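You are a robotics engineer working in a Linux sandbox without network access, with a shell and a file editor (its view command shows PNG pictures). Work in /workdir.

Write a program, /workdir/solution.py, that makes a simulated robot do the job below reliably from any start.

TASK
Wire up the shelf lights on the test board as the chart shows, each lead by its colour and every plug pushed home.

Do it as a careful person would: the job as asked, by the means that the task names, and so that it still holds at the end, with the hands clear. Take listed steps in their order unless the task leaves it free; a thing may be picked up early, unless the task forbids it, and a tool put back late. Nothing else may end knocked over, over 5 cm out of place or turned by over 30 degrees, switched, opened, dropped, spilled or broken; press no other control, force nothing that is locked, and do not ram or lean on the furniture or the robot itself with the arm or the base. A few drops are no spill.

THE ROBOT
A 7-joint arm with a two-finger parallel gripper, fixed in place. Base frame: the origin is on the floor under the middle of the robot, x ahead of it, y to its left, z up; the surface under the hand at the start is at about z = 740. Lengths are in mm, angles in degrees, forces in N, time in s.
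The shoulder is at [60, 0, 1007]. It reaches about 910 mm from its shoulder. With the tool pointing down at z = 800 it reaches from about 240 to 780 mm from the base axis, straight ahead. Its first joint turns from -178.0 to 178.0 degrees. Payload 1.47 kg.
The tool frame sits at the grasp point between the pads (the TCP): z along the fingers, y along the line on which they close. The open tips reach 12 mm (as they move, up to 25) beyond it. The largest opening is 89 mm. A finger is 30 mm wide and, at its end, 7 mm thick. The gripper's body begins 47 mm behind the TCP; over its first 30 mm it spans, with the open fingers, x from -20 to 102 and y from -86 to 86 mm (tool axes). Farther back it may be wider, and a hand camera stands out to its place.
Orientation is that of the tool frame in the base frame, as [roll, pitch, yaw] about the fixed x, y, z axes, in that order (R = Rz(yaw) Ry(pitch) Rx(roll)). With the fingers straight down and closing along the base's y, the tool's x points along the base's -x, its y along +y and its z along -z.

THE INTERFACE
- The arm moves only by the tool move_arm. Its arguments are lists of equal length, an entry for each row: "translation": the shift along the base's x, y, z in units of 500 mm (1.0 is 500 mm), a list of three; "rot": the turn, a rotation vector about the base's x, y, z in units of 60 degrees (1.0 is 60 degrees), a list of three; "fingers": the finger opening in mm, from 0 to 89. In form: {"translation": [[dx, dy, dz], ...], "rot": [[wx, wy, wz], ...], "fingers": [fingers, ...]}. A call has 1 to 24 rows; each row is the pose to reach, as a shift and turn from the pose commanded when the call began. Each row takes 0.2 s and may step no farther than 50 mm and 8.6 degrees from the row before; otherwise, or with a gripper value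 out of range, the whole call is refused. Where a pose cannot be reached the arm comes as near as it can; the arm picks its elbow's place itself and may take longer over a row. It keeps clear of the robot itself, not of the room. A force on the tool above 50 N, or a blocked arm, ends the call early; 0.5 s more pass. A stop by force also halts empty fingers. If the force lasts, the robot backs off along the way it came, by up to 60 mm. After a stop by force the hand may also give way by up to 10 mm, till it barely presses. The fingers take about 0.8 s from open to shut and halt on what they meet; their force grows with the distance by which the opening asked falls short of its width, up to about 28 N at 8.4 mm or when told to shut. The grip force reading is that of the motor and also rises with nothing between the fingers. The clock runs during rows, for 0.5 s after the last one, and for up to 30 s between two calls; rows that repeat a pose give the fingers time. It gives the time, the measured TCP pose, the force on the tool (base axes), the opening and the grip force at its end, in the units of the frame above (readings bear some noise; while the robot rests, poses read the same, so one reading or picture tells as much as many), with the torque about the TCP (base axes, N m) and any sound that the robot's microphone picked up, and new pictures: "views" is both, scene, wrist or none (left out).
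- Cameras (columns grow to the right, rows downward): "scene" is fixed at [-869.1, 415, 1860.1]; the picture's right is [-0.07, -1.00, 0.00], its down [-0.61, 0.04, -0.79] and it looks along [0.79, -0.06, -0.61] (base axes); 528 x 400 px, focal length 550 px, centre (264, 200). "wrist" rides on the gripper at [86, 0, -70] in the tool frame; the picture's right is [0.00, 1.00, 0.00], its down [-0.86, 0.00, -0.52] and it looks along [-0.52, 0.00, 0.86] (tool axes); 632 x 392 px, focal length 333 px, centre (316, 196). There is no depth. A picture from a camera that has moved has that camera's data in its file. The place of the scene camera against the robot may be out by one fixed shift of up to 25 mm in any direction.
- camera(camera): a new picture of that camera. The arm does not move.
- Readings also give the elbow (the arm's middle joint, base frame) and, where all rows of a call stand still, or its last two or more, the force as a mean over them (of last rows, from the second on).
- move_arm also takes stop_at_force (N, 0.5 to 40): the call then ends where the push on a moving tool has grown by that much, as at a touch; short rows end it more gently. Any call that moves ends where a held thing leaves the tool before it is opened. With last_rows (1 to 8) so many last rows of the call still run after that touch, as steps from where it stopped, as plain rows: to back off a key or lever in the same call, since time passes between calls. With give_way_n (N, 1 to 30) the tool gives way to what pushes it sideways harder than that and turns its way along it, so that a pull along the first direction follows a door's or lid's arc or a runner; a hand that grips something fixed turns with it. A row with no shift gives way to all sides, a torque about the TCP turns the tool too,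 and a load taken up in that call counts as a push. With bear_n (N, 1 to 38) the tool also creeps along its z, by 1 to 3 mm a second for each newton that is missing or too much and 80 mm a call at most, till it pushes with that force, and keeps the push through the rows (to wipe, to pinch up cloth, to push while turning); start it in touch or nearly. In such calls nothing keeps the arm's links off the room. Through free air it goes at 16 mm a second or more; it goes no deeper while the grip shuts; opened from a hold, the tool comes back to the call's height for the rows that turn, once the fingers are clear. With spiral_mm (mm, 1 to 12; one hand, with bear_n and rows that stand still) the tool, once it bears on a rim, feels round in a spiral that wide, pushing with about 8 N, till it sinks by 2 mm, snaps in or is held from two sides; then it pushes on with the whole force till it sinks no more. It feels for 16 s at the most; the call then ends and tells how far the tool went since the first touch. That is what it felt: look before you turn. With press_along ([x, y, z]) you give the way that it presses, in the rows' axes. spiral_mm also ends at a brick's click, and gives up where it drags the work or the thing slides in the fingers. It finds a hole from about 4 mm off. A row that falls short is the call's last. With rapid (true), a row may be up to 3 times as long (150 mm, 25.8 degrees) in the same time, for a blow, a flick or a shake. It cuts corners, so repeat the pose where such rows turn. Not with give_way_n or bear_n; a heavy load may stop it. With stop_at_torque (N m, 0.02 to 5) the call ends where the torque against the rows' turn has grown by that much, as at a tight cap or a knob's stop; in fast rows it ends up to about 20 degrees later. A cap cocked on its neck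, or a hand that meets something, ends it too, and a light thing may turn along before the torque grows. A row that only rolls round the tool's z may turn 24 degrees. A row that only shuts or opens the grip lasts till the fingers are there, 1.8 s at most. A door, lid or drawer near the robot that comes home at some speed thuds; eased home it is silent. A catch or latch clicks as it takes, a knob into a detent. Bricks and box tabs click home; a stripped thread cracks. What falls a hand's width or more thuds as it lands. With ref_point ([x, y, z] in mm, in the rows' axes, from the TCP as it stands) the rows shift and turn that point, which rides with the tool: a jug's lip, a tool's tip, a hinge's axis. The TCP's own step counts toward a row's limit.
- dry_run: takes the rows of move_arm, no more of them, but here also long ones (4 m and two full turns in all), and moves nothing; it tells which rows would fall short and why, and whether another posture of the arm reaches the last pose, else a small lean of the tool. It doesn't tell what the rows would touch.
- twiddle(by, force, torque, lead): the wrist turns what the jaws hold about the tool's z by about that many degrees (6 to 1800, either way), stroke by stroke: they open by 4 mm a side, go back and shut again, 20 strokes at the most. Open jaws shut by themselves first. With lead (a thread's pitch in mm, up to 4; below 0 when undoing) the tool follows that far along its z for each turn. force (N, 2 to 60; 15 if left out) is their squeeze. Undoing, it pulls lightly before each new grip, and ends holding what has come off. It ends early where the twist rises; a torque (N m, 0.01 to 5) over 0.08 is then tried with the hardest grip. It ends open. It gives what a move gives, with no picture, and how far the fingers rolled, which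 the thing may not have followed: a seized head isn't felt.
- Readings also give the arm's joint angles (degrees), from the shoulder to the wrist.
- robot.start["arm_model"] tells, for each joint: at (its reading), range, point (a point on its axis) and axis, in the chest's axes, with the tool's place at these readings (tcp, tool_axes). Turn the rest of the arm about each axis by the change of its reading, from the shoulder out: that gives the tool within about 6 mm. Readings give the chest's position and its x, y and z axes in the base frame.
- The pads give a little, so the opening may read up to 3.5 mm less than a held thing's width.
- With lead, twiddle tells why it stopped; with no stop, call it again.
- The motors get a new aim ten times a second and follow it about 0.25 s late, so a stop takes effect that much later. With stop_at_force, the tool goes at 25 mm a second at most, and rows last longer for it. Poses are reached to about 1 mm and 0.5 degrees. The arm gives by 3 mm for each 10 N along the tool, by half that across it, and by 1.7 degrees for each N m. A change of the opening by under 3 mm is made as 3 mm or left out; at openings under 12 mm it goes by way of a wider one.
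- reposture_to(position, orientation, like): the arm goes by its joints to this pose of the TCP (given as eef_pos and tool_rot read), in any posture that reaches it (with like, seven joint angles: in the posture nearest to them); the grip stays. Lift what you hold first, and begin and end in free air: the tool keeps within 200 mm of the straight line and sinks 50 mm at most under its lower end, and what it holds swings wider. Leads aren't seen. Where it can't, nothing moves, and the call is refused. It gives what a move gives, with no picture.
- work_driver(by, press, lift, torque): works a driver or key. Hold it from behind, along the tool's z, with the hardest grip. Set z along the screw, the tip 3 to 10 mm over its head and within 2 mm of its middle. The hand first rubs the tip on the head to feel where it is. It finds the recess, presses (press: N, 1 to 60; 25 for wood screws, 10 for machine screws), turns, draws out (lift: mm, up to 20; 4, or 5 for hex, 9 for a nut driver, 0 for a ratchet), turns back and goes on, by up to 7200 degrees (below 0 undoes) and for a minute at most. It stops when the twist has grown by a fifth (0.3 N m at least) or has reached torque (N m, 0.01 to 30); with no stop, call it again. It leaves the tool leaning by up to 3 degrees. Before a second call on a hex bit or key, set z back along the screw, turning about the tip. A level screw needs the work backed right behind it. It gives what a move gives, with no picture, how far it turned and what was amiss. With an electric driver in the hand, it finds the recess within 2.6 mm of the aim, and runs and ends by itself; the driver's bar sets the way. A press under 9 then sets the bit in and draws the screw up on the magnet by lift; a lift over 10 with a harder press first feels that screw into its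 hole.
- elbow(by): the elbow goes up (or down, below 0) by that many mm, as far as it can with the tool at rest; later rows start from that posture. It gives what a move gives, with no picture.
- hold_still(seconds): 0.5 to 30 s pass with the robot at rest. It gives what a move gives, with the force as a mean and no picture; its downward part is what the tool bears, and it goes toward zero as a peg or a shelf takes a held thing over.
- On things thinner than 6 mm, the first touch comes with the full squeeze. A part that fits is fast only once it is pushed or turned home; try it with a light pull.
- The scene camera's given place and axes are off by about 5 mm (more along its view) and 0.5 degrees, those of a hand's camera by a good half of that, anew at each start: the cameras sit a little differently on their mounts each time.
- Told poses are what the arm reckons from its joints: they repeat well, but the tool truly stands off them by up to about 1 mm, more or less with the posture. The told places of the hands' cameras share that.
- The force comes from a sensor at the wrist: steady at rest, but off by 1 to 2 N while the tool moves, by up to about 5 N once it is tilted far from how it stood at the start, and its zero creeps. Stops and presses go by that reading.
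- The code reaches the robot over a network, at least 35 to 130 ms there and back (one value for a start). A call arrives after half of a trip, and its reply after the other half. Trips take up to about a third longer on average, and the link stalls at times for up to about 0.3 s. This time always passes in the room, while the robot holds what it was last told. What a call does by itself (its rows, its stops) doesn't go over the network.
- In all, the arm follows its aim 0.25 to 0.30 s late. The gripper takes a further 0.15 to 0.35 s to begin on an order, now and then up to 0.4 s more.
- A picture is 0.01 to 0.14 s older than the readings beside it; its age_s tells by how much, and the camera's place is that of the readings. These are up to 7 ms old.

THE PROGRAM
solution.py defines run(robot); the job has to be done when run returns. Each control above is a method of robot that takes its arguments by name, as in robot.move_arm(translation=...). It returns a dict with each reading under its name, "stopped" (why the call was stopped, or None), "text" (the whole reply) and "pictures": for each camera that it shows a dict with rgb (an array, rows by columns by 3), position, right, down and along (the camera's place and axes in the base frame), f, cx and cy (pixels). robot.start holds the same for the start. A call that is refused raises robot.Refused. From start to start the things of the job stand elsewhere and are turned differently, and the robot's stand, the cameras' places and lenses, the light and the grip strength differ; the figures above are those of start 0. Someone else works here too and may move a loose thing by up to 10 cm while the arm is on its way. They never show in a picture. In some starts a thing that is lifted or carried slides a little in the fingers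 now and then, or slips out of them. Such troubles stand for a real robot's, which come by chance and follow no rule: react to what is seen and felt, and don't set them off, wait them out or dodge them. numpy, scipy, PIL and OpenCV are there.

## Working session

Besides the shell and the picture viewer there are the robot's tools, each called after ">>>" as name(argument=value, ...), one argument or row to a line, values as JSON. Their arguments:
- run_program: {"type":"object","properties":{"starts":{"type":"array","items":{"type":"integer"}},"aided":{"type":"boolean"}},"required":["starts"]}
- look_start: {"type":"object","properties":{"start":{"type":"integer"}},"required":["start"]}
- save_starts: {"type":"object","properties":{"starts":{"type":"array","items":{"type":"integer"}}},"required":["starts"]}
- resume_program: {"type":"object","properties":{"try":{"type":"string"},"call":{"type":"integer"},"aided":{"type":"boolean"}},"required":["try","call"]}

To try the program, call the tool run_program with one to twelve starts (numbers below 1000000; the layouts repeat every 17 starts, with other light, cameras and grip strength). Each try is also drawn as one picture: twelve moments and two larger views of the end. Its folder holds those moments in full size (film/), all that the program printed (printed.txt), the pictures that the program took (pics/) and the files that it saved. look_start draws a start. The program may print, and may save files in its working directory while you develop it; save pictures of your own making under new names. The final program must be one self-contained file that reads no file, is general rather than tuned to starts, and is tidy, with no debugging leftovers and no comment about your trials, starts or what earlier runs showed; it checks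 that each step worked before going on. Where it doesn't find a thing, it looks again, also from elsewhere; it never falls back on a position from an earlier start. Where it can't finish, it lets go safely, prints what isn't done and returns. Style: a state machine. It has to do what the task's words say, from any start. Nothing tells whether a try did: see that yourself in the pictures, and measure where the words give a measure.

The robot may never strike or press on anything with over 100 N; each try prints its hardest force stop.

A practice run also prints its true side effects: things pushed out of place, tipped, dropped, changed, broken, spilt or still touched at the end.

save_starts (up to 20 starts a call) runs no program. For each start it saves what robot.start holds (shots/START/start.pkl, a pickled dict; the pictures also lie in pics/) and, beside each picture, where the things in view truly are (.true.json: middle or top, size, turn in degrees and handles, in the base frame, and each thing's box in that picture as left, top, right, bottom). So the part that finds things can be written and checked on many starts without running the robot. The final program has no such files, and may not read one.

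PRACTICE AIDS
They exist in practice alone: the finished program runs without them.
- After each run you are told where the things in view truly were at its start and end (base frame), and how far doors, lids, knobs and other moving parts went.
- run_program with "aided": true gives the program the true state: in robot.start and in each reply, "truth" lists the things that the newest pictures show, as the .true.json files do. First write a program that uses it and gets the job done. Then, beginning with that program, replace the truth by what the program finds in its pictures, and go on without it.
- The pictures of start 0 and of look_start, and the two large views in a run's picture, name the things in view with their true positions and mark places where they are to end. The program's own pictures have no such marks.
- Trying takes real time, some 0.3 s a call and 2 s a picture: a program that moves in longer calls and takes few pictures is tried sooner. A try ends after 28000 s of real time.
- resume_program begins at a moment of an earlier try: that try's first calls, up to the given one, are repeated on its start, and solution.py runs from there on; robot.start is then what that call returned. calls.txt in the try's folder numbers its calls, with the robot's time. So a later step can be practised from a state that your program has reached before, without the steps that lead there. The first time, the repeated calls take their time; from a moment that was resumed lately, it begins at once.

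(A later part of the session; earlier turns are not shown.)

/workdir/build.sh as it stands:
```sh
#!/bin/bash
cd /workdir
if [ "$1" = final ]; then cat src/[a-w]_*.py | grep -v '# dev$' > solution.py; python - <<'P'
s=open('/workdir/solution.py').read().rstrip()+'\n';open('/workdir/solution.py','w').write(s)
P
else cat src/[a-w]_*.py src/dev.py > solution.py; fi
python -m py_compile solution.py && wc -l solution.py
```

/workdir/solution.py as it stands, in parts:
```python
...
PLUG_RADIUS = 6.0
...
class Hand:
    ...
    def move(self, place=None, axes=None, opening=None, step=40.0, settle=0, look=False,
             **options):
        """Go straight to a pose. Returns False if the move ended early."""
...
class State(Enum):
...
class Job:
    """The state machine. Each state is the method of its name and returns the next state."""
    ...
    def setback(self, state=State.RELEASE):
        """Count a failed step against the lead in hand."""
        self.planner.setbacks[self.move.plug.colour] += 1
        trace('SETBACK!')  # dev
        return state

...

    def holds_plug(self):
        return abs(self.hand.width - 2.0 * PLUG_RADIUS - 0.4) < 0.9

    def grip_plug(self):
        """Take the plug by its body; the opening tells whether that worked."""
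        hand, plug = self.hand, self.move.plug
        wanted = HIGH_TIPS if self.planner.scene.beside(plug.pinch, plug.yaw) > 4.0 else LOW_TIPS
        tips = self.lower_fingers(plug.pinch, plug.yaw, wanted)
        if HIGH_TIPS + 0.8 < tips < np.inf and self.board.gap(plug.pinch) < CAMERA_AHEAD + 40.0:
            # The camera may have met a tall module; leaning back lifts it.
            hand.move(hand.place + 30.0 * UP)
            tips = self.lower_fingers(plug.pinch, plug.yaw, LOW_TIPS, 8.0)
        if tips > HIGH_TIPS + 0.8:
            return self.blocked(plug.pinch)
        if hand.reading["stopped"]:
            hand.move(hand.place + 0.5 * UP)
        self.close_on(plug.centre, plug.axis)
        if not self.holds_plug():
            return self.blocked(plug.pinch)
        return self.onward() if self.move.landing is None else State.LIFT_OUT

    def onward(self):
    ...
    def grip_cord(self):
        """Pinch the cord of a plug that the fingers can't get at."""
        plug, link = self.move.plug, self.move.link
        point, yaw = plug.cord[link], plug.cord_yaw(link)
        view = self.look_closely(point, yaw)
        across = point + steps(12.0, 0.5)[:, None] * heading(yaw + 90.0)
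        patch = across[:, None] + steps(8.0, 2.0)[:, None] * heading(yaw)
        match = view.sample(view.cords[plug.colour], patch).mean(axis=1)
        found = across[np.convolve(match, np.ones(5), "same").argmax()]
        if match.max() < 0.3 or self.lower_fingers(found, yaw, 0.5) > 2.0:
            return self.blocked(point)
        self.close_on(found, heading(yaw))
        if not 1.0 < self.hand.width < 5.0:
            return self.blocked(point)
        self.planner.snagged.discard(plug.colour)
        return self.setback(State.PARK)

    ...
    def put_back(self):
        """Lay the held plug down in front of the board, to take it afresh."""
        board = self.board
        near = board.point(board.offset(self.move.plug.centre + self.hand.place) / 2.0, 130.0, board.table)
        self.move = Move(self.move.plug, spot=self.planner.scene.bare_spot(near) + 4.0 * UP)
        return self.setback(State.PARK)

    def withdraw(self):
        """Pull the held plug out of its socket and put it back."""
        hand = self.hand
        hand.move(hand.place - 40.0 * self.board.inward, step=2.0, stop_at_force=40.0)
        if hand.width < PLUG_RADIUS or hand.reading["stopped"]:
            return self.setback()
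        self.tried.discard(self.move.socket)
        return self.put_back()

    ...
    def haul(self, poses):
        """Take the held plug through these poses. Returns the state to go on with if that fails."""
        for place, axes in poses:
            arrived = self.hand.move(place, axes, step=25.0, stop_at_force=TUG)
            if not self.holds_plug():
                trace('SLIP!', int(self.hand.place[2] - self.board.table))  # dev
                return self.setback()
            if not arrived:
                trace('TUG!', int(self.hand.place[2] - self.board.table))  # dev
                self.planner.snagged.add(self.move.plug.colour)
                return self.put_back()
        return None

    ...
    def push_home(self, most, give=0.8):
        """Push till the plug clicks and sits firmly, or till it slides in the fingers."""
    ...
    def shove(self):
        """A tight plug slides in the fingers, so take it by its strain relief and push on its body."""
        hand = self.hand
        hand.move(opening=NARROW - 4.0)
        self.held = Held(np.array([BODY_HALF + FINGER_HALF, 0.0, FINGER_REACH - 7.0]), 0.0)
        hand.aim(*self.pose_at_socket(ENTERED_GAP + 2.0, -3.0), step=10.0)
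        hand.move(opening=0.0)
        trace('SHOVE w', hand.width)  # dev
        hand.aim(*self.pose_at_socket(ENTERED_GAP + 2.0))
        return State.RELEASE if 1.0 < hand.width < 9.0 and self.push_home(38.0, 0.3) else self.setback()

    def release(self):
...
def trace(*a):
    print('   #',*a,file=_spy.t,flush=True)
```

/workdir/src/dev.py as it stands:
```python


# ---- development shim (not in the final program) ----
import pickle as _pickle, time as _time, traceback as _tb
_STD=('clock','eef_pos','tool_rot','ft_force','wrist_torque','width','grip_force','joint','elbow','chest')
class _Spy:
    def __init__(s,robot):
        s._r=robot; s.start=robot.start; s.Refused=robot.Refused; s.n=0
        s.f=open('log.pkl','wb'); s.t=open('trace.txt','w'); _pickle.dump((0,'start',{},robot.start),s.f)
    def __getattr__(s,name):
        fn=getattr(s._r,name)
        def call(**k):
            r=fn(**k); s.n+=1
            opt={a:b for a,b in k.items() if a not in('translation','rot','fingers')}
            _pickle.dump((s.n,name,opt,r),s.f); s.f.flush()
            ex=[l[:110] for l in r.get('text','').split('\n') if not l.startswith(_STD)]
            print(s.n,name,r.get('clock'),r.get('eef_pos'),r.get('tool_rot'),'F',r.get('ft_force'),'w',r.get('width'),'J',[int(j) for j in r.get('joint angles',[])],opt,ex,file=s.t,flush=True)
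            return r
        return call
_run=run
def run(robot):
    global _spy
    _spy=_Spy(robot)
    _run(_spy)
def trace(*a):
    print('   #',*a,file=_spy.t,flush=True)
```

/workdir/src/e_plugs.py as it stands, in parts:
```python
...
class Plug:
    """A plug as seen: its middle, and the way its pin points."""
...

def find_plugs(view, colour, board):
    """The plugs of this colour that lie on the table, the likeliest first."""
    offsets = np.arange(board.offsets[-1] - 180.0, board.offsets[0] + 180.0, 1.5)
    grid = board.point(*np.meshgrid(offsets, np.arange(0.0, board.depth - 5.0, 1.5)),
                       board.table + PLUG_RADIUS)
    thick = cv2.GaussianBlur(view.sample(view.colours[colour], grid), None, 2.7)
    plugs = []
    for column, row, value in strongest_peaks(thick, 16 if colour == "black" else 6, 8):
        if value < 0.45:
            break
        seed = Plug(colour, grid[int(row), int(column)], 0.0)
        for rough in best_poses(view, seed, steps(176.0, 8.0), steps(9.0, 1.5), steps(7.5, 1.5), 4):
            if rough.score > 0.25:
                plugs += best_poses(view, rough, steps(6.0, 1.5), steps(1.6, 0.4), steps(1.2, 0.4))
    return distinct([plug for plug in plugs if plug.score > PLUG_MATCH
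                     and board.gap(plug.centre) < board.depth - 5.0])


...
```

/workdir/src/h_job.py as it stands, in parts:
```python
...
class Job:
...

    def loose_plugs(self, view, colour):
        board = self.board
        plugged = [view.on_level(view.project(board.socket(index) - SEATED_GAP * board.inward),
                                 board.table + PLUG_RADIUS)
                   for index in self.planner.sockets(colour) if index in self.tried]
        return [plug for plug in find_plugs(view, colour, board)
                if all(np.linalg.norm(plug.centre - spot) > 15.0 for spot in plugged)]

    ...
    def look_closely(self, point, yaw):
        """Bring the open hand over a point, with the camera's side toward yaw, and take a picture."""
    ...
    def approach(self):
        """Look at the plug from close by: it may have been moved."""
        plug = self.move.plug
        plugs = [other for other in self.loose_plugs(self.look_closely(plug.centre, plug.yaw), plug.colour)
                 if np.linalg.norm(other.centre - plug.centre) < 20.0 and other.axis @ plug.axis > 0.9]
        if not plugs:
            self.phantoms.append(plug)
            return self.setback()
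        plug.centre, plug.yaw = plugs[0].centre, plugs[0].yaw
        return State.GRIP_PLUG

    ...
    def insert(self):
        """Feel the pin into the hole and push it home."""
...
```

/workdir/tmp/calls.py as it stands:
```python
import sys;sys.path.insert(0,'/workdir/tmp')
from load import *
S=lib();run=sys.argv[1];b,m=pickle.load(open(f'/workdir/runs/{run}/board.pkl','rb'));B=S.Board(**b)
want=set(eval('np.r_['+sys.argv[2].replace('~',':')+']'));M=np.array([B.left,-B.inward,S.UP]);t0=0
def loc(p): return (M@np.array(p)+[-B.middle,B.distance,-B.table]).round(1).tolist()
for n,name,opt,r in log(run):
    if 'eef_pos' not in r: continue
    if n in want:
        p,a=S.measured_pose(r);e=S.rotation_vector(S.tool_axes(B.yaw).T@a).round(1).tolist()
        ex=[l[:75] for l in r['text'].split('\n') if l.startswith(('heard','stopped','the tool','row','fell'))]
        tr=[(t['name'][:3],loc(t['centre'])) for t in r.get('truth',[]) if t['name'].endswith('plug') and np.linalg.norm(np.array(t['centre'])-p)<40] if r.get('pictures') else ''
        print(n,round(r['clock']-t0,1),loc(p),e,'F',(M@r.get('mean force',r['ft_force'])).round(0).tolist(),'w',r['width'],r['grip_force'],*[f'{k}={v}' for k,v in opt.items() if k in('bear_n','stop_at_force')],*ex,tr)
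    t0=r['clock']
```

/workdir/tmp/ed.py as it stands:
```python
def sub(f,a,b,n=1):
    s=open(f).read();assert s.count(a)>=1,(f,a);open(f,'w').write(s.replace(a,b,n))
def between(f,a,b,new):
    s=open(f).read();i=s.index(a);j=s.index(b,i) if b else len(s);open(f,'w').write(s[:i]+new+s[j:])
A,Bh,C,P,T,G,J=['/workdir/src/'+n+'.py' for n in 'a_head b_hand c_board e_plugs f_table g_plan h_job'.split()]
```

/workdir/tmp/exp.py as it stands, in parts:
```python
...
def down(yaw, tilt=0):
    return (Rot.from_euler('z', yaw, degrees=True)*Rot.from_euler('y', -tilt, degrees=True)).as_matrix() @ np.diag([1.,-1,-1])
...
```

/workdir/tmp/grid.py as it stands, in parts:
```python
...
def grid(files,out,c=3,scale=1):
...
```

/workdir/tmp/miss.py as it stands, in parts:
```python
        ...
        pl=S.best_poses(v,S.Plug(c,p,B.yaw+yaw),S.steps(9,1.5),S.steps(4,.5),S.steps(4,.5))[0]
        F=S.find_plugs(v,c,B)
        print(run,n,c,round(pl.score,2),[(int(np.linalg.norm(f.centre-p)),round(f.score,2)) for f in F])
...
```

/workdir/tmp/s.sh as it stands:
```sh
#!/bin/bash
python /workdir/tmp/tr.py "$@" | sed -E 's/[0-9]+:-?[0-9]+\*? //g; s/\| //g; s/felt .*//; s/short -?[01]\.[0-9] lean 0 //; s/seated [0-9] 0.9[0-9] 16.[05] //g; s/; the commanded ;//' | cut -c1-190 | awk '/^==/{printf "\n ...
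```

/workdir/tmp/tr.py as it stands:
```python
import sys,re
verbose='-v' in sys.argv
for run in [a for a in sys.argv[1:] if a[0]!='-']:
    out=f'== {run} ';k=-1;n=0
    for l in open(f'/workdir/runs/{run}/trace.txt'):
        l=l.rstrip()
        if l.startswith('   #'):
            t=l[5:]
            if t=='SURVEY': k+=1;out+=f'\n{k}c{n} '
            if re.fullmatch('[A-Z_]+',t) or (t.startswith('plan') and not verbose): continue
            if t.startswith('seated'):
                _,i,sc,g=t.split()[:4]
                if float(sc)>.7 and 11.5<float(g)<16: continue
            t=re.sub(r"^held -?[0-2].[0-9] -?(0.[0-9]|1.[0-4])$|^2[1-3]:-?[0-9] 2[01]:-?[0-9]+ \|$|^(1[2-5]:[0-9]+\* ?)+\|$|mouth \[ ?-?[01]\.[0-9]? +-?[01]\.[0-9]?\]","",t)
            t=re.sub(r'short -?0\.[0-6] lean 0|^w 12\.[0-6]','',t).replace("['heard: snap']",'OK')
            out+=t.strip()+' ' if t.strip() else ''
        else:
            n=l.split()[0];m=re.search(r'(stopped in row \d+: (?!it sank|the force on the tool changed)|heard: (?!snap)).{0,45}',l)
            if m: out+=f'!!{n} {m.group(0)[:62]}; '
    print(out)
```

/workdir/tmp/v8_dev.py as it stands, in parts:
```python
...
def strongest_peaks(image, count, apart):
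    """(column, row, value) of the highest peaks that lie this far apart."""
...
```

View /workdir/tmp/a.png

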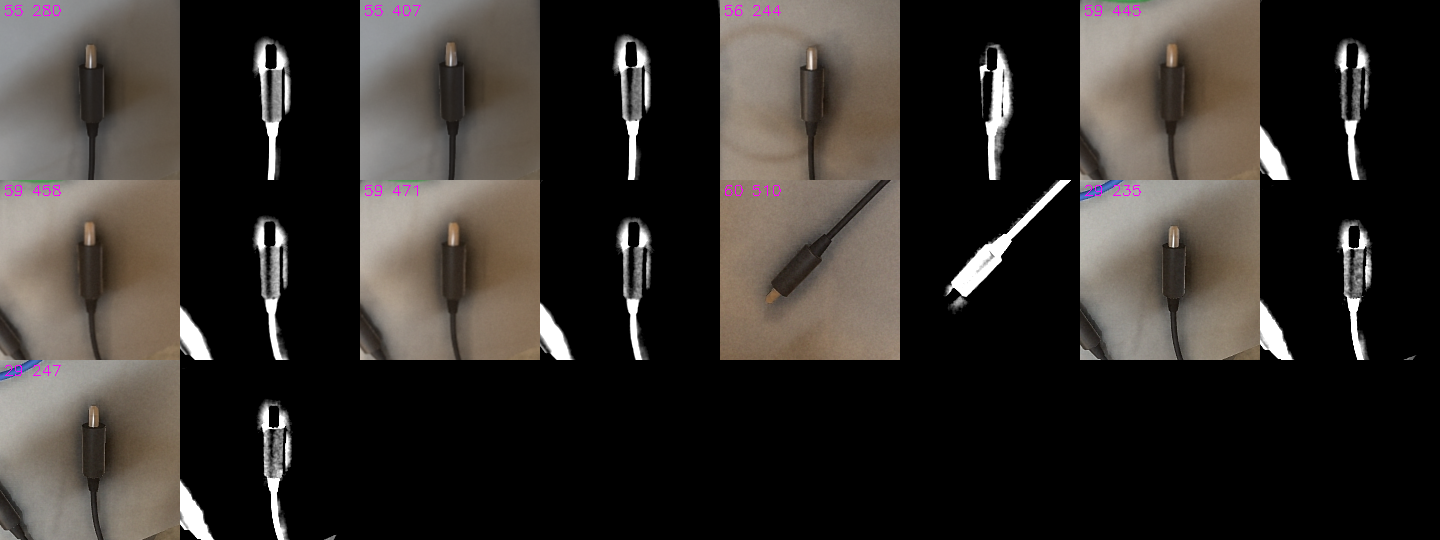

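```bash
cd /workdir && cat > tmp/e1.py <<'E'
import sys;sys.path.insert(0,'/workdir/tmp')
from ed import *
sub(P,'''def find_plugs(view, colour, board):
    """The plugs of this colour that lie on the table, the likeliest first."""''','''def find_plugs(view, colour, board, expected=()):
    """The plugs of this colour that lie on the table, the likeliest first.
    They are sought at the thickest blobs of that colour, and at the expected spots."""''')
sub(P,'''    plugs = []
    for column, row, value in strongest_peaks(thick, 16 if colour == "black" else 6, 8):
        if value < 0.45:
            break
        seed = Plug(colour, grid[int(row), int(column)], 0.0)
''','''    peaks = strongest_peaks(thick, 16 if colour == "black" else 6, 8)
    blobs = [grid[int(row), int(column)] for column, row, value in peaks if value >= 0.45]
    plugs = []
    for spot in [*blobs, *expected]:
        seed = Plug(colour, spot, 0.0)
''')
sub(J,'''    def loose_plugs(self, view, colour):
''','''    def loose_plugs(self, view, colour, expected=()):
''')
sub(J,'find_plugs(view, colour, board)\n','find_plugs(view, colour, board, expected)\n')
sub(J,'''        plugs = [other for other in self.loose_plugs(self.look_closely(plug.centre, plug.yaw), plug.colour)
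''','''        view = self.look_closely(plug.centre, plug.yaw)
        plugs = [other for other in self.loose_plugs(view, plug.colour, [plug.centre])
''')
E
python tmp/e1.py && ./build.sh dev && sed -i 's/F=S.find_plugs(v,c,B)/F=S.find_plugs(v,c,B,[p])/' tmp/miss.py && python tmp/miss.py 015_start55 015_start56 015_start59 015_start60 013_start29; python tmp/calls.py 015_start52 514~530 | cut -c1-170;  python tmp/calls.py 015_start58 412~428 | cut -c1-170; python tmp/calls.py 015_start60 280~290 | cut -c1-200
```

```text
1871 solution.py
015_start55 280 black 0.88 [(1, 0.88), (129, 0.61)]
015_start55 407 black 0.86 [(0, 0.86), (130, 0.6), (126, 0.48)]
015_start56 244 black 0.84 [(63, 0.95), (0, 0.89)]
015_start59 445 black 0.74 [(64, 0.93), (1, 0.71), (57, 0.5)]
015_start59 458 black 0.87 [(64, 0.92), (1, 0.87), (57, 0.53)]
015_start59 471 black 0.88 [(63, 0.93), (0, 0.9), (57, 0.46)]
015_start60 510 black 0.4 [(8, 0.97), (144, 0.47)]
013_start29 235 black 0.84 [(65, 0.98), (0, 0.84), (58, 0.46)]
013_start29 247 black 0.88 [(65, 0.97), (1, 0.88)]
514 1.0 [37.3, 30.2, 66.6] [0.1, -0.1, 0.2] F [1.0, 5.0, 2.0] w 12.5 28.0 
515 1.1 [37.1, 29.9, 67.0] [-0.1, -0.4, -0.1] F [1.0, 8.0, 2.0] w 12.5 28.2 
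516 1.0 [37.2, 30.1, 66.8] [-0.1, -0.1, 0.0] F [1.0, 12.0, 3.0] w 12.5 27.8 
517 1.0 [37.3, 30.3, 67.4] [-0.2, 0.4, 0.1] F [-2.0, 1.0, -3.0] w 12.5 27.9 
518 17.2 [33.2, 25.7, 71.5] [3.9, -0.4, -1.4] F [-0.0, 8.0, 0.0] w 12.5 27.8 bear_n=9.0 the tool went since the first touch: [5.6, 0.0, 4.2] 
519 1.1 [35.9, 25.9, 71.8] [-0.1, -0.1, 0.0] F [8.0, 11.0, 2.0] w 12.5 27.8 
520 1.0 [36.0, 25.8, 71.9] [-0.2, -0.3, 0.1] F [7.0, 15.0, 4.0] w 12.5 27.6 
521 1.0 [36.2, 25.9, 71.9] [-0.1, -0.2, 0.3] F [6.0, 15.0, 2.0] w 12.2 28.2 
522 1.0 [36.3, 25.7, 72.0] [-0.1, -0.4, 0.3] F [5.0, 19.0, 4.0] w 12.2 27.8 
523 1.0 [36.1, 25.3, 71.5] [0.1, 0.0, 0.0] F [4.0, 20.0, 3.0] w 12.2 27.5 
524 1.1 [36.1, 24.2, 72.0] [0.0, -0.1, 0.1] F [3.0, 19.0, 2.0] w 12.2 28.0 
525 1.0 [36.1, 23.9, 72.0] [-0.0, -0.1, -0.1] F [3.0, 21.0, 2.0] w 12.2 27.4 
526 1.0 [35.1, 15.6, 76.8] [-0.2, 1.2, 0.1] F [1.0, 10.0, 2.0] w 0.0 20.0 
527 1.0 [35.0, 15.6, 78.4] [-0.0, 0.6, 0.0] F [0.0, 0.0, 0.0] w 0.0 20.6 stopped in row 2: the held thing left the tool; the commanded pose is now t 
528 4.7 [35.0, 54.1, 78.5] [-0.0, 0.6, 0.1] F [0.0, 0.0, -0.0] w 0.0 20.1 stop_at_force=40.0 
529 0.8 [35.3, 55.5, 78.5] [-0.0, 0.6, 0.1] F [0.0, -0.0, -0.0] w 0.0 20.0 stop_at_force=40.0 
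412 1.0 [-195.9, 25.9, 70.2] [-0.1, 7.8, 0.2] F [0.0, 16.0, 0.0] w 12.4 28.3 
413 1.0 [-196.2, 25.9, 70.4] [0.5, 7.7, -0.1] F [2.0, 19.0, 1.0] w 12.4 27.8 
414 1.0 [-196.4, 25.7, 70.2] [-0.2, 8.0, 0.1] F [2.0, 21.0, 2.0] w 12.4 27.9 
415 1.0 [-196.4, 25.6, 70.2] [-0.1, 7.9, 0.1] F [2.0, 22.0, 1.0] w 12.4 28.0 
416 1.0 [-196.6, 24.5, 70.2] [0.0, 7.6, -0.2] F [3.0, 24.0, 1.0] w 12.4 27.8 
417 1.0 [-196.5, 23.7, 70.4] [0.2, 7.8, 0.2] F [1.0, 23.0, 1.0] w 12.4 28.2 
418 1.0 [-196.4, 21.6, 70.4] [-0.2, 7.6, -0.1] F [1.0, 23.0, 1.0] w 12.4 27.6 
419 1.0 [-196.4, 21.6, 70.4] [-0.0, 7.7, 0.2] F [1.0, 24.0, 1.0] w 12.4 27.8 
420 1.0 [-196.5, 19.1, 69.2] [0.1, 8.3, -0.2] F [0.0, 22.0, -1.0] w 12.4 27.9 
421 1.0 [-196.0, 19.3, 69.2] [-0.4, 9.0, -0.1] F [-7.0, 7.0, -6.0] w 12.4 28.0 
422 1.0 [-196.0, 19.0, 69.5] [-0.2, 8.3, 0.1] F [-6.0, 5.0, -6.0] w 12.4 27.7 
423 1.0 [-196.3, 19.0, 69.5] [0.1, 8.2, -0.3] F [-3.0, 4.0, -4.0] w 12.4 28.2 
424 1.0 [-196.4, 18.9, 69.7] [0.3, 7.8, -0.1] F [-3.0, 3.0, -4.0] w 12.4 27.7 
425 1.0 [-196.4, 18.9, 69.6] [0.3, 7.9, -0.0] F [-3.0, 2.0, -3.0] w 12.4 27.7 
426 2.7 [-192.9, 40.0, 71.2] [0.1, 8.2, -0.6] F [0.0, 0.0, 1.0] w 0.0 22.7 stop_at_force=40.0 stopped in row 12: the held thing left the tool; the commanded pose is now  
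427 1.2 [-192.9, 40.2, 71.2] [0.2, 8.2, -0.6] F [0.0, 0.0, 0.0] w 20.9 0.2 
280 2.9 [-85.1, 156.3, 45.3] [-0.0, 0.1, 28.9] F [-0.0, 0.0, 0.0] w 20.3 0.0 stop_at_force=5.0 
281 2.5 [-85.4, 156.2, 29.9] [-0.0, 0.1, 28.8] F [0.0, 0.0, 0.0] w 20.3 0.0 stop_at_force=4.0 
282 1.1 [-85.0, 155.0, 28.7] [-0.0, 0.1, 28.8] F [-0.0, 0.0, 0.0] w 20.3 0.1 stop_at_force=4.0 
283 1.1 [-85.5, 156.0, 28.9] [-0.0, 0.1, 28.9] F [-0.0, 1.0, 0.0] w 20.9 0.1 stop_at_force=4.0 
284 1.3 [-85.7, 155.9, 29.8] [-0.0, 0.1, 28.9] F [-0.0, 1.0, 0.0] w 11.9 28.1 []
285 2.9 [-85.9, 156.0, 85.5] [-0.1, 0.2, 28.8] F [-0.0, 1.0, 0.0] w 11.3 27.9 stop_at_force=6.0 
286 1.3 [-85.9, 156.0, 85.5] [-0.1, 0.2, 28.8] F [-0.0, 1.0, 0.0] w 21.2 0.1 heard: thud 
287 1.9 [-86.0, 159.2, 115.8] [-0.1, 0.2, 28.9] F [0.0, 0.0, 0.0] w 21.2 0.0 stop_at_force=15.0 
288 3.3 [-85.6, 159.5, 180.7] [-0.1, 0.2, 28.8] F [0.0, 1.0, 0.0] w 21.2 0.0 stop_at_force=6.0 
289 1.8 [-244.5, 75.1, 199.8] [-0.1, -0.1, -0.1] F [-0.0, 0.0, 0.0] w 87.6 0.0 
```

```bash
cd /workdir && cat > tmp/e1.py <<'E'
import sys;sys.path.insert(0,'/workdir/tmp')
from ed import *
sub(J,'''    def withdraw(self):
        """Pull the held plug out of its socket and put it back."""
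        hand = self.hand
        hand.move(hand.place - 40.0 * self.board.inward, step=2.0, stop_at_force=40.0)
        if hand.width < PLUG_RADIUS or hand.reading["stopped"]:
''','''    def slipped(self):
        """The plug has moved in the fingers or left them. What they still hold is laid down."""
        return self.put_back() if self.holds_anything() else self.setback()

    def withdraw(self):
        """Pull the held plug out of its socket and put it back."""
        hand = self.hand
        hand.move(hand.place - 40.0 * self.board.inward, step=2.0, stop_at_force=40.0)
        if hand.reading["stopped"] or not self.holds_anything():
''')
sub(J,'''    def holds_plug(self):
''','''    def holds_anything(self):
        return self.hand.width > 1.0

    def holds_plug(self):
''')
sub(J,'''                trace('SLIP!', int(self.hand.place[2] - self.board.table))  # dev
                return self.setback()
''','''                trace('SLIP!', int(self.hand.place[2] - self.board.table), self.hand.width)  # dev
                return self.slipped()
''')
sub(J,'''            if not self.holds_plug():
                return self.setback()
            view = hand.view()
''','''            if not self.holds_plug():
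                return self.slipped()
            view = hand.view()
''')
sub(J,'''        if not self.holds_plug():
            return self.setback()
        if self.push_home(27.0):
''','''        if not self.holds_plug():
            return self.withdraw()
        if self.push_home(27.0):
''')
sub(J,'''        if not 1.0 < self.hand.width < 5.0:
''','''        if not self.holds_anything() or self.hand.width > 5.0:
''')
sub(J,'''        return State.RELEASE if 1.0 < hand.width < 9.0 and self.push_home(38.0, 0.3) else self.setback()
''','''        holds_relief = self.holds_anything() and hand.width < 9.0
        return State.RELEASE if holds_relief and self.push_home(38.0, 0.3) else self.setback()
''')
E
python tmp/e1.py && ./build.sh dev && cp solution.py tmp/v9_dev.py; grep -c "  w 11.9\|# w 11.9" runs/01[45]_*/trace.txt | awk -F: '{s+=$2} END{print s}'; grep -h '# w ' runs/01[345]_*/trace.txt | sort | uniq -c
```

```text
1879 solution.py
36
      1    # w 1.7
     40    # w 11.9
     95    # w 12.0
     19    # w 12.1
     64    # w 12.2
     64    # w 12.3
    127    # w 12.4
     99    # w 12.5
      1    # w 2.1
      2    # w 2.4
      1    # w 2.7
      3    # w 2.8
      3    # w 2.9
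      2    # w 5.9
```

>>> resume_program(
  try="015_start60",
  call=1,
)

```text
start 60: the program ran to its end; ended at 1240 s after 624 calls; force stops 0; side effects: none; picture: runs/016_start60/film.png
truly, at the start (base frame, mm): red lead middle [306.0, 312.0, 742.0]; red plug middle [390.0, 396.0, 746.0], turned -72.0 degrees; red plug middle [410.0, 335.0, 746.0], turned -72.0 degrees; yellow lead middle [198.0, 294.0, 742.0]; yellow plug middle [222.0, 405.0, 746.0], turned -28.0 degrees; yellow plug middle [277.0, 375.0, 746.0], turned -28.0 degrees; blue lead middle [426.0, 73.0, 743.0]; blue plug middle [527.0, 129.0, 746.0], turned -71.0 degrees; blue plug middle [539.0, 65.0, 746.0], turned -78.0 degrees; green lead middle [613.0, 32.0, 742.0]; green plug middle [657.0, 137.0, 746.0], turned -39.0 degrees; green plug middle [707.0, 97.0, 746.0], turned -39.0 degrees; black lead middle [439.0, 157.0, 742.0]; black plug middle [464.0, 269.0, 746.0], turned -26.0 degrees; black plug middle [519.0, 238.0, 746.0], turned -30.0 degrees
truly, at the end (base frame, mm): red lead middle [331.0, 380.0, 761.0]; red plug middle [326.0, 524.0, 784.0], turned -45.0 degrees; red plug middle [464.0, 386.0, 784.0], turned -45.0 degrees; yellow lead middle [395.0, 334.0, 764.0]; yellow plug middle [499.0, 351.0, 784.0], turned -45.0 degrees; yellow plug middle [400.0, 450.0, 784.0], turned -44.0 degrees; blue lead middle [524.0, 191.0, 762.0]; blue plug middle [535.0, 315.0, 784.0], turned -45.0 degrees; green lead middle [586.0, 122.0, 769.0]; green plug middle [600.0, 250.0, 784.0], turned -45.0 degrees; black lead middle [688.0, 13.0, 760.0]; short divider middle [178.0, 621.0, 767.0], turned 45.0 degrees; short divider middle [148.0, 651.0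, 767.0], turned 45.0 degrees; slotted block middle [148.0, 651.0, 749.0], turned -45.0 degrees; compartment lid middle [21.0, 544.0, 752.0], turned -39.0 degrees
10 of 10 plugs are home.
```

```bash
cd /workdir && tmp/s.sh 016_start60 | sed -E 's/held [-0-9. ]+//g; s/mouth \[[^]]*\] //g' | cut -c1-700; grep -c thud runs/016_start60/trace.txt; python tmp/mos.py 015_start60:6,7,8 016_start60:6,7,8,9,10,11
```

```text
== 016_start60  0Y>p^ 1R>0 2R>2 3K>p^ [4 Y (126,231) 5 > 1 LIFT (92,145) HELD [ 6.6  0.  17.7] 9.3 OK ] 5Y>3 6G>p [7 B (-88,151) -29 > 4 w 11.9 LIFT (-77,135) [] X ] 8B>4 9B>6 10G>5^ 11G>7 [12 K (-286,229) 4 > 8 w 11.9 HELD [ 5.9  0.  18.5] 9.1 OK ] [13 K (-353,226) 109 > 9 X ] [14 K (-495,227) -179 > 9 X ] [15 AGAIN ['K'] AGAIN ['K'] AGAIN ['K'] K (-362,225) -88 > 9 OK ] 16>p 
0
```

View /workdir/tmp/a.png

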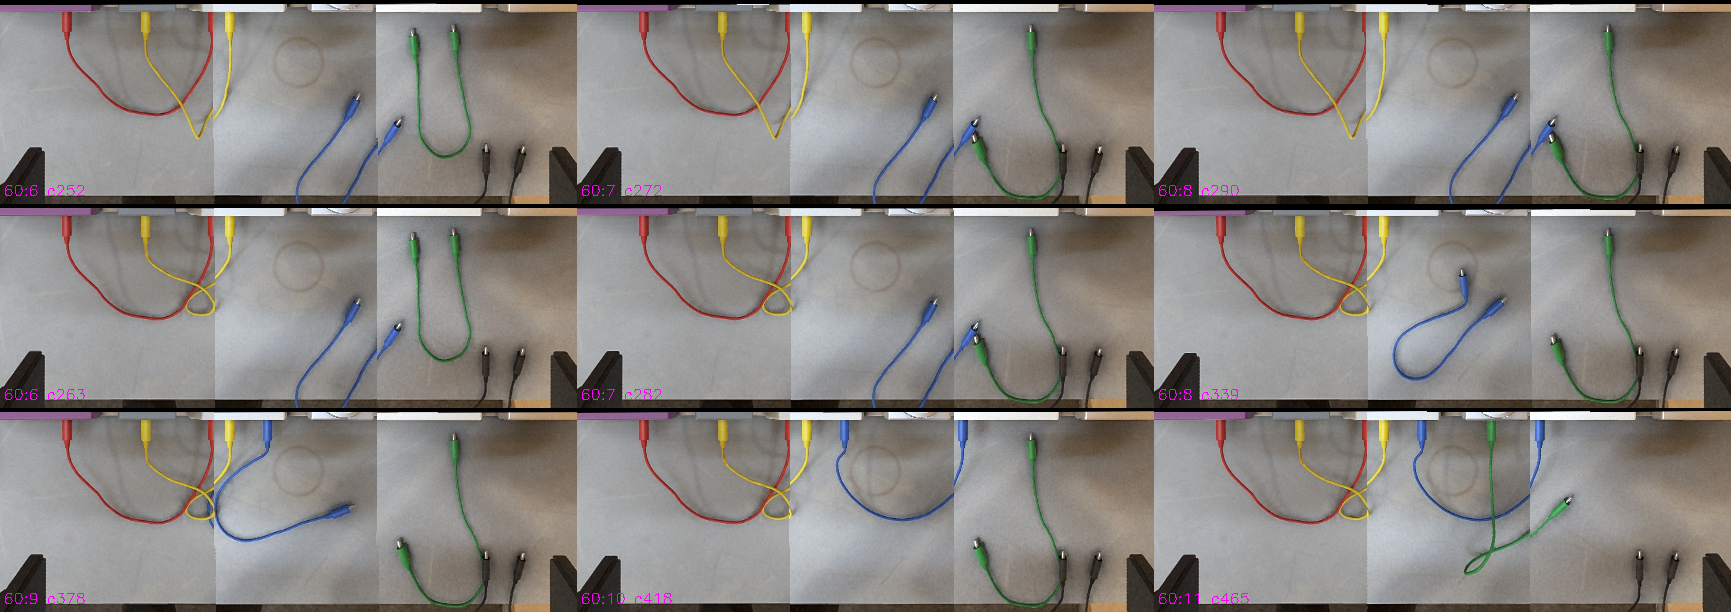

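```bash
cd /workdir && grep -n '#' runs/016_start60/trace.txt | awk -F: '$1>0' | sed -n '/blue (-88/,/SURVEY/p' | cut -d# -f2 | tr '\n' ';' | cut -c1-600; echo; python tmp/calls.py 016_start60 293~332 | cut -c1-130 | awk 'NR<14 || NR%3==0'
```

```text
 blue (-88,151) -29 > 4 ; APPROACH; GRIP_PLUG; short 0.2 lean 0; w 11.9; LIFT_OUT; LIFT (-77,135); CARRY; CHECK_GRIP; held -0.6 -0.7; INSERT; 21:0 21:5 |; 12:20 11:20 |; mouth [-0.5 -0.4] []; SETBACK!; PARK; RELEASE; SURVEY;

293 1.1 [-86.1, 156.6, 26.5] [-0.1, 0.1, 28.9] F [0.0, 0.0, 0.0] w 20.9 0.0 stop_at_force=4.0 
294 1.5 [-86.0, 156.7, 26.5] [-0.1, 0.1, 28.9] F [0.0, 0.0, 0.0] w 11.9 28.0 []
295 2.9 [-86.1, 157.5, 82.5] [-0.1, 0.1, 28.9] F [0.0, 0.0, -0.0] w 11.9 28.3 stop_at_force=6.0 
296 6.5 [-77.3, 156.0, 226.3] [-0.0, 0.2, 0.1] F [0.0, 0.0, -0.0] w 12.5 28.4 stop_at_force=6.0 
297 10.0 [-77.3, 155.7, 460.3] [0.1, 0.2, 0.1] F [0.0, 0.0, -0.0] w 12.5 27.9 stop_at_force=6.0 
298 3.7 [-77.8, 81.6, 459.8] [-1.6, 3.8, 0.3] F [0.0, 1.0, 0.0] w 12.5 27.9 stop_at_force=6.0 
299 3.0 [-77.9, 60.9, 405.3] [0.1, 0.2, -0.2] F [-0.0, 0.0, -0.0] w 12.5 27.6 stop_at_force=6.0 
300 4.7 [-78.9, 140.8, 340.0] [0.1, 0.2, -0.1] F [-0.0, 0.0, 1.0] w 12.5 28.5 stop_at_force=6.0 
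301 5.5 [-21.2, 170.7, 240.7] [0.1, 0.2, -0.2] F [-0.0, 0.0, 0.0] w 12.5 28.0 stop_at_force=6.0 
302 6.0 [36.4, 120.5, 130.5] [0.1, 0.2, -0.2] F [-0.0, 0.0, 0.0] w 12.5 27.5 stop_at_force=6.0 
303 0.9 [36.2, 120.6, 130.7] [0.1, 0.2, -0.2] F [-0.0, 0.0, 0.0] w 12.5 28.1 stop_at_force=6.0 
304 3.8 [36.6, 60.2, 82.7] [0.1, 0.2, -0.2] F [-0.0, 0.0, 0.0] w 12.5 27.8 stop_at_force=6.0 
305 1.1 [36.6, 55.3, 64.7] [0.1, 0.2, -0.2] F [-0.0, 0.0, 0.0] w 12.5 27.5 []
307 1.1 [36.9, 32.5, 65.1] [0.1, 0.2, -0.2] F [-0.0, 0.0, 0.0] w 12.5 28.2 
310 1.1 [37.7, 28.5, 65.0] [-0.5, -0.2, -0.2] F [-0.0, 1.0, 0.0] w 12.5 27.7 
313 1.1 [37.1, 26.1, 64.4] [0.1, -0.2, -0.1] F [-0.0, 5.0, 2.0] w 12.5 28.1 
316 1.1 [37.0, 24.4, 62.2] [0.0, -0.1, 0.0] F [-0.0, 9.0, 0.0] w 12.5 28.3 
319 1.1 [37.2, 21.5, 60.2] [0.3, -0.1, 0.0] F [-0.0, 10.0, -1.0] w 12.5 28.5 
322 1.1 [37.0, 18.4, 58.9] [-0.0, -0.2, -0.3] F [0.0, 14.0, 1.0] w 12.5 28.1 
325 1.2 [37.1, 17.9, 58.8] [0.0, 0.1, -0.3] F [1.0, 21.0, 3.0] w 12.5 26.9 
328 1.1 [37.8, 16.2, 64.2] [0.1, 0.5, -0.2] F [-0.0, 3.0, -1.0] w 12.5 27.8 
331 4.7 [37.4, 56.5, 64.6] [0.1, 0.3, 0.4] F [-0.0, 0.0, 0.0] w 12.5 27.8 stop_at_force=40.0 
```

```bash
cd /workdir && ./build.sh dev && cat >> solution.py <<'E'
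import sys as _sys
_holds=Job.holds_plug; _faked=set()
def _fake(self):
    f=_sys._getframe(1); who=f.f_code.co_name
    if who=='haul': who=f.f_back.f_code.co_name
    high=self.hand.place[2]-self.board.table>430
    if who in('lift_out','carry','check_grip','insert') and who not in _faked and (who!='lift_out' or high):
        _faked.add(who); trace('FAKE!',who); return False
    return _holds(self)
Job.holds_plug=_fake
E
python -m py_compile solution.py && echo ok
```

```text
1879 solution.py
ok
```

>>> run_program(
  starts=[2,5,9,14],
  aided=true,
)

```text
start 2: the program ran to its end; ended at 1803 s after 840 calls; force stops 0; side effects: none; picture: runs/017_start2/film.png
truly, at the start (base frame, mm): red lead middle [355.0, 267.0, 743.0]; red plug middle [378.0, 383.0, 746.0], turned -26.0 degrees; red plug middle [431.0, 347.0, 746.0], turned -24.0 degrees; yellow lead middle [275.0, 439.0, 742.0]; yellow plug middle [341.0, 533.0, 746.0], turned -51.0 degrees; yellow plug middle [381.0, 483.0, 746.0], turned -51.0 degrees; blue lead middle [560.0, 79.0, 744.0]; blue plug middle [582.0, 190.0, 746.0], turned -26.0 degrees; blue plug middle [638.0, 163.0, 746.0], turned -32.0 degrees; green lead middle [622.0, 71.0, 742.0]; green plug middle [699.0, 156.0, 746.0], turned -58.0 degrees; green plug middle [732.0, 101.0, 746.0], turned -58.0 degrees; black lead middle [451.0, 255.0, 744.0]; black plug middle [535.0, 333.0, 746.0], turned -63.0 degrees; black plug middle [564.0, 276.0, 746.0], turned -64.0 degrees
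truly, at the end (base frame, mm): red lead middle [326.0, 458.0, 759.0]; red plug middle [326.0, 595.0, 784.0], turned -45.0 degrees; red plug middle [464.0, 457.0, 785.0], turned -45.0 degrees; yellow lead middle [393.0, 407.0, 762.0]; yellow plug middle [499.0, 422.0, 784.0], turned -45.0 degrees; yellow plug middle [400.0, 520.0, 784.0], turned -45.0 degrees; blue lead middle [531.0, 250.0, 761.0]; blue plug middle [535.0, 386.0, 784.0], turned -45.0 degrees; blue plug middle [666.0, 255.0, 784.0], turned -45.0 degrees; green lead middle [577.0, 197.0, 761.0]; green plug middle [601.0, 320.0, 784.0], turned -45.0 degrees; green plug middle [701.0, 220.0, 783.0], turned -45.0 degrees; black lead middle [705.0, 81.0, 760.0]; black plug middle [795.0, 124.0, 784.0], turned -45.0 degrees; black plug middle [736.0, 185.0, 784.0], turned -45.0 degrees
10 of 10 plugs are home.

start 5: the program ran to its end; ended at 1508 s after 760 calls; force stops 0; side effects: none; picture: runs/017_start5/film.png
truly, at the start (base frame, mm): red lead middle [408.0, 31.0, 744.0]; red plug middle [523.0, 35.0, 746.0], turned -102.0 degrees; red plug middle [505.0, -26.0, 746.0], turned -105.0 degrees; yellow lead middle [393.0, 92.0, 742.0]; yellow plug middle [479.0, 168.0, 746.0], turned -65.0 degrees; yellow plug middle [506.0, 110.0, 746.0], turned -67.0 degrees; blue lead middle [365.0, -339.0, 742.0]; blue plug middle [466.0, -303.0, 746.0], turned -97.0 degrees; blue plug middle [459.0, -366.0, 746.0], turned -97.0 degrees; green lead middle [260.0, -404.0, 738.0]; green plug middle [364.0, -358.0, 747.0], turned -83.0 degrees; green plug middle [372.0, -421.0, 746.0], turned -83.0 degrees; black lead middle [379.0, -217.0, 742.0]; black plug middle [476.0,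 -156.0, 746.0], turned -74.0 degrees; black plug middle [494.0, -218.0, 746.0], turned -74.0 degrees
truly, at the end (base frame, mm): red lead middle [454.0, 35.0, 771.0]; red plug middle [551.0, -55.0, 784.0], turned 90.0 degrees; red plug middle [551.0, 140.0, 784.0], turned -90.0 degrees; yellow lead middle [447.0, -35.0, 761.0]; yellow plug middle [551.0, 35.0, 784.0], turned -90.0 degrees; yellow plug middle [551.0, -105.0, 784.0], turned -90.0 degrees; blue lead middle [461.0, -259.0, 759.0]; blue plug middle [551.0, -155.0, 784.0], turned -90.0 degrees; blue plug middle [551.0, -340.0, 784.0], turned -90.0 degrees; green lead middle [448.0, -322.0, 760.0]; green plug middle [551.0, -248.0, 784.0], turned -90.0 degrees; green plug middle [551.0, -390.0, 784.0], turned -90.0 degrees; black lead middle [446.0, -478.0, 760.0]; black plug middle [551.0, -440.0, 784.0], turned -90.0 degrees; black plug middle [551.0, -525.0, 784.0], turned -90.0 degrees; short divider middle [515.0, 313.0, 767.0], turned 0.0 degrees
10 of 10 plugs are home.

start 9: the program ran to its end; ended at 1308 s after 669 calls; force stops 0; side effects: none; picture: runs/017_start9/film.png
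truly, at the start (base frame, mm): red lead middle [306.0, 312.0, 742.0]; red plug middle [390.0, 396.0, 746.0], turned -72.0 degrees; red plug middle [410.0, 335.0, 746.0], turned -72.0 degrees; yellow lead middle [198.0, 294.0, 742.0]; yellow plug middle [222.0, 405.0, 746.0], turned -28.0 degrees; yellow plug middle [277.0, 375.0, 746.0], turned -28.0 degrees; blue lead middle [426.0, 73.0, 743.0]; blue plug middle [527.0, 129.0, 746.0], turned -71.0 degrees; blue plug middle [539.0, 65.0, 746.0], turned -78.0 degrees; green lead middle [613.0, 32.0, 742.0]; green plug middle [657.0, 137.0, 746.0], turned -39.0 degrees; green plug middle [707.0, 97.0, 746.0], turned -39.0 degrees; black lead middle [439.0, 157.0, 742.0]; black plug middle [464.0, 269.0, 746.0], turned -26.0 degrees; black plug middle [519.0, 238.0, 746.0], turned -30.0 degrees
truly, at the end (base frame, mm): red lead middle [337.0, 378.0, 759.0]; red plug middle [326.0, 524.0, 784.0], turned -45.0 degrees; red plug middle [464.0, 386.0, 784.0], turned -45.0 degrees; yellow lead middle [381.0, 335.0, 773.0]; yellow plug middle [499.0, 350.0, 784.0], turned 136.0 degrees; yellow plug middle [400.0, 450.0, 784.0], turned -45.0 degrees; blue lead middle [529.0, 181.0, 760.0]; blue plug middle [535.0, 315.0, 784.0], turned -45.0 degrees; blue plug middle [665.0, 185.0, 784.0], turned -45.0 degrees; green lead middle [578.0, 125.0, 761.0]; green plug middle [601.0, 250.0, 784.0], turned -45.0 degrees; green plug middle [701.0, 149.0, 784.0], turned -45.0 degrees; black lead middle [699.0, 15.0, 762.0]; black plug middle [796.0, 54.0, 784.0], turned -45.0 degrees; black plug middle [736.0, 114.0, 784.0], turned -45.0 degrees; wiring chart middle [801.0, 407.0, 873.0], turned -51.0 degrees
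10 of 10 plugs are home.

start 14: the program ran to its end; ended at 1551 s after 745 calls; force stops 0; side effects: none; picture: runs/017_start14/film.png
truly, at the start (base frame, mm): red lead middle [352.0, 48.0, 743.0]; red plug middle [458.0, 49.0, 746.0], turned -110.0 degrees; red plug middle [455.0, -17.0, 746.0], turned -106.0 degrees; yellow lead middle [327.0, 138.0, 744.0]; yellow plug middle [446.0, 150.0, 746.0], turned -96.0 degrees; yellow plug middle [423.0, 90.0, 746.0], turned -97.0 degrees; blue lead middle [386.0, -221.0, 743.0]; blue plug middle [485.0, -267.0, 747.0], turned -129.0 degrees; blue plug middle [451.0, -320.0, 746.0], turned -128.0 degrees; green lead middle [395.0, -408.0, 742.0]; green plug middle [506.0, -434.0, 746.0], turned -120.0 degrees; green plug middle [474.0, -490.0, 746.0], turned -120.0 degrees; black lead middle [409.0, -202.0, 744.0]; black plug middle [508.0, -146.0, 746.0], turned -81.0 degrees; black plug middle [523.0, -210.0, 746.0], turned -76.0 degrees
truly, at the end (base frame, mm): red lead middle [481.0, 44.0, 770.0]; red plug middle [551.0, -55.0, 784.0], turned -90.0 degrees; red plug middle [551.0, 140.0, 784.0], turned -90.0 degrees; yellow lead middle [448.0, -34.0, 762.0]; yellow plug middle [551.0, 35.0, 784.0], turned -90.0 degrees; yellow plug middle [551.0, -105.0, 785.0], turned -90.0 degrees; blue lead middle [480.0, -272.0, 769.0]; blue plug middle [551.0, -340.0, 784.0], turned -89.0 degrees; blue plug middle [551.0, -155.0, 784.0], turned -90.0 degrees; green plug middle [551.0, -390.0, 784.0], turned -90.0 degrees; black lead middle [446.0, -486.0, 760.0]; black plug middle [551.0, -440.0, 784.0], turned -90.0 degrees; black plug middle [551.0, -525.0, 784.0], turned -90.0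 degrees; short divider middle [515.0, 313.0, 767.0], turned 0.0 degrees; short divider middle [515.0, 355.0, 767.0], turned 0.0 degrees; slotted block middle [515.0, 355.0, 749.0], turned -90.0 degrees
10 of 10 plugs are home.
```

```bash
cd /workdir; ./build.sh final; for r in runs/017_*; do echo "$r fake $(grep -c 'FAKE' $r/trace.txt) thud $(grep -c thud $r/trace.txt) tug $(grep -c 'TUG!' $r/trace.txt) hook $(grep -c 'HOOK!' $r/trace.txt) surveys $(grep -c '# SURVEY' $r/trace.txt)"; done; tmp/s.sh 017_start2 017_start14 | sed -E 's/held [-0-9. ]+//g; s/mouth \[[^]]*\] //g' | cut -c1-900; grep -n 'trace\|_pickle\|# dev\|open(\|_fake' solution.py; awk 'length>110' solution.py | wc -l
```

```text
1823 solution.py
runs/017_start14 fake 4 thud 0 tug 0 hook 0 surveys 22
runs/017_start2 fake 4 thud 0 tug 0 hook 0 surveys 30
runs/017_start5 fake 4 thud 0 tug 0 hook 0 surveys 21
runs/017_start9 fake 4 thud 0 tug 0 hook 0 surveys 20

== 017_start2  0Y>p [1 Y (215,63) 14 > (233,228) LIFT (161,223) FAKE! lift_out SLIP! 460 12.4 X ] 2Y>p [3 R (82,115) 22 > 2 LIFT (257,130) FAKE! carry SLIP! 130 12.4 X ] [4 R (127,69) 3 > 2 LIFT (257,130) FAKE! check_grip X ] 5K>p 6K>p [7 B (-193,98) 14 > 4 LIFT (-77,135) FAKE! insert X ] 8R>p^ 9Y>3 10Y>1 [11 R (192,234) 0 > 0 HELD [ 7.6  0.  16.1] 13.4 OK ] [12 R (142,211) -76 > 2 HELD [ 7.7  0.  21.6] 7.2 OK ] [13 B (-71,128) -8 > 4 short 8.1 lean 0 X ] 14G>p 15G>p [16 B (-70,128) -8 > 4 short 7.9 lean 0 X ] 17G>5 18G>7 [19 B (-72,127) -6 > 6 short 8.0 lean 0 X ] [20 B (-71,126) -6 > 6 short 8.1 lean 0 X ] [21 B (-57,174) -55 > 6 X ] 22K>9^ 23K>8 [24 B (-80,149) -51 > (-22,228) link 3 short 2.8 lean 0 X ] [25 B (-77,145) -51 > (-82,228) link 6 w 3.2 X ] [26 B (-95,154) 4 > (-52,228) link 12 w 2.4 X ] 27B>6^ 28B>4 29>p 
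== 017_start14  [0 R (241,107) -21 > (253,227) LIFT (181,222) FAKE! lift_out SLIP! 461 12.0 X ] 1R>p^ [2 Y (284,104) 63 > 3 FAKE! carry SLIP! 81 12.5 X ] [3 Y (251,67) 18 > 1 LIFT (112,134) FAKE! check_grip X ] [4 Y (190,97) 11 > 3 LIFT (202,134) HELD [ 6.5  0.  18.8] 5.5 FAKE! insert X ] 5Y>p 6Y>p 7R>2 [8 R (241,135) 98 > 0 HELD [ 8.   0.  18.4] 15.9 X ] 9R>0 10Y>1 [11 Y (70,214) -78 > 3 HELD [ 6.6  0.  21.6] 6.0 OK ] 12G>p 13B>p^ 14G>p 15K>9^ 16K>8 17B>4 [18 B (150,216) 57 > 6 HELD [ 7.4  0.  21.7] 7.1 OK ] 19G>5 20G>7 21>p 
0
```

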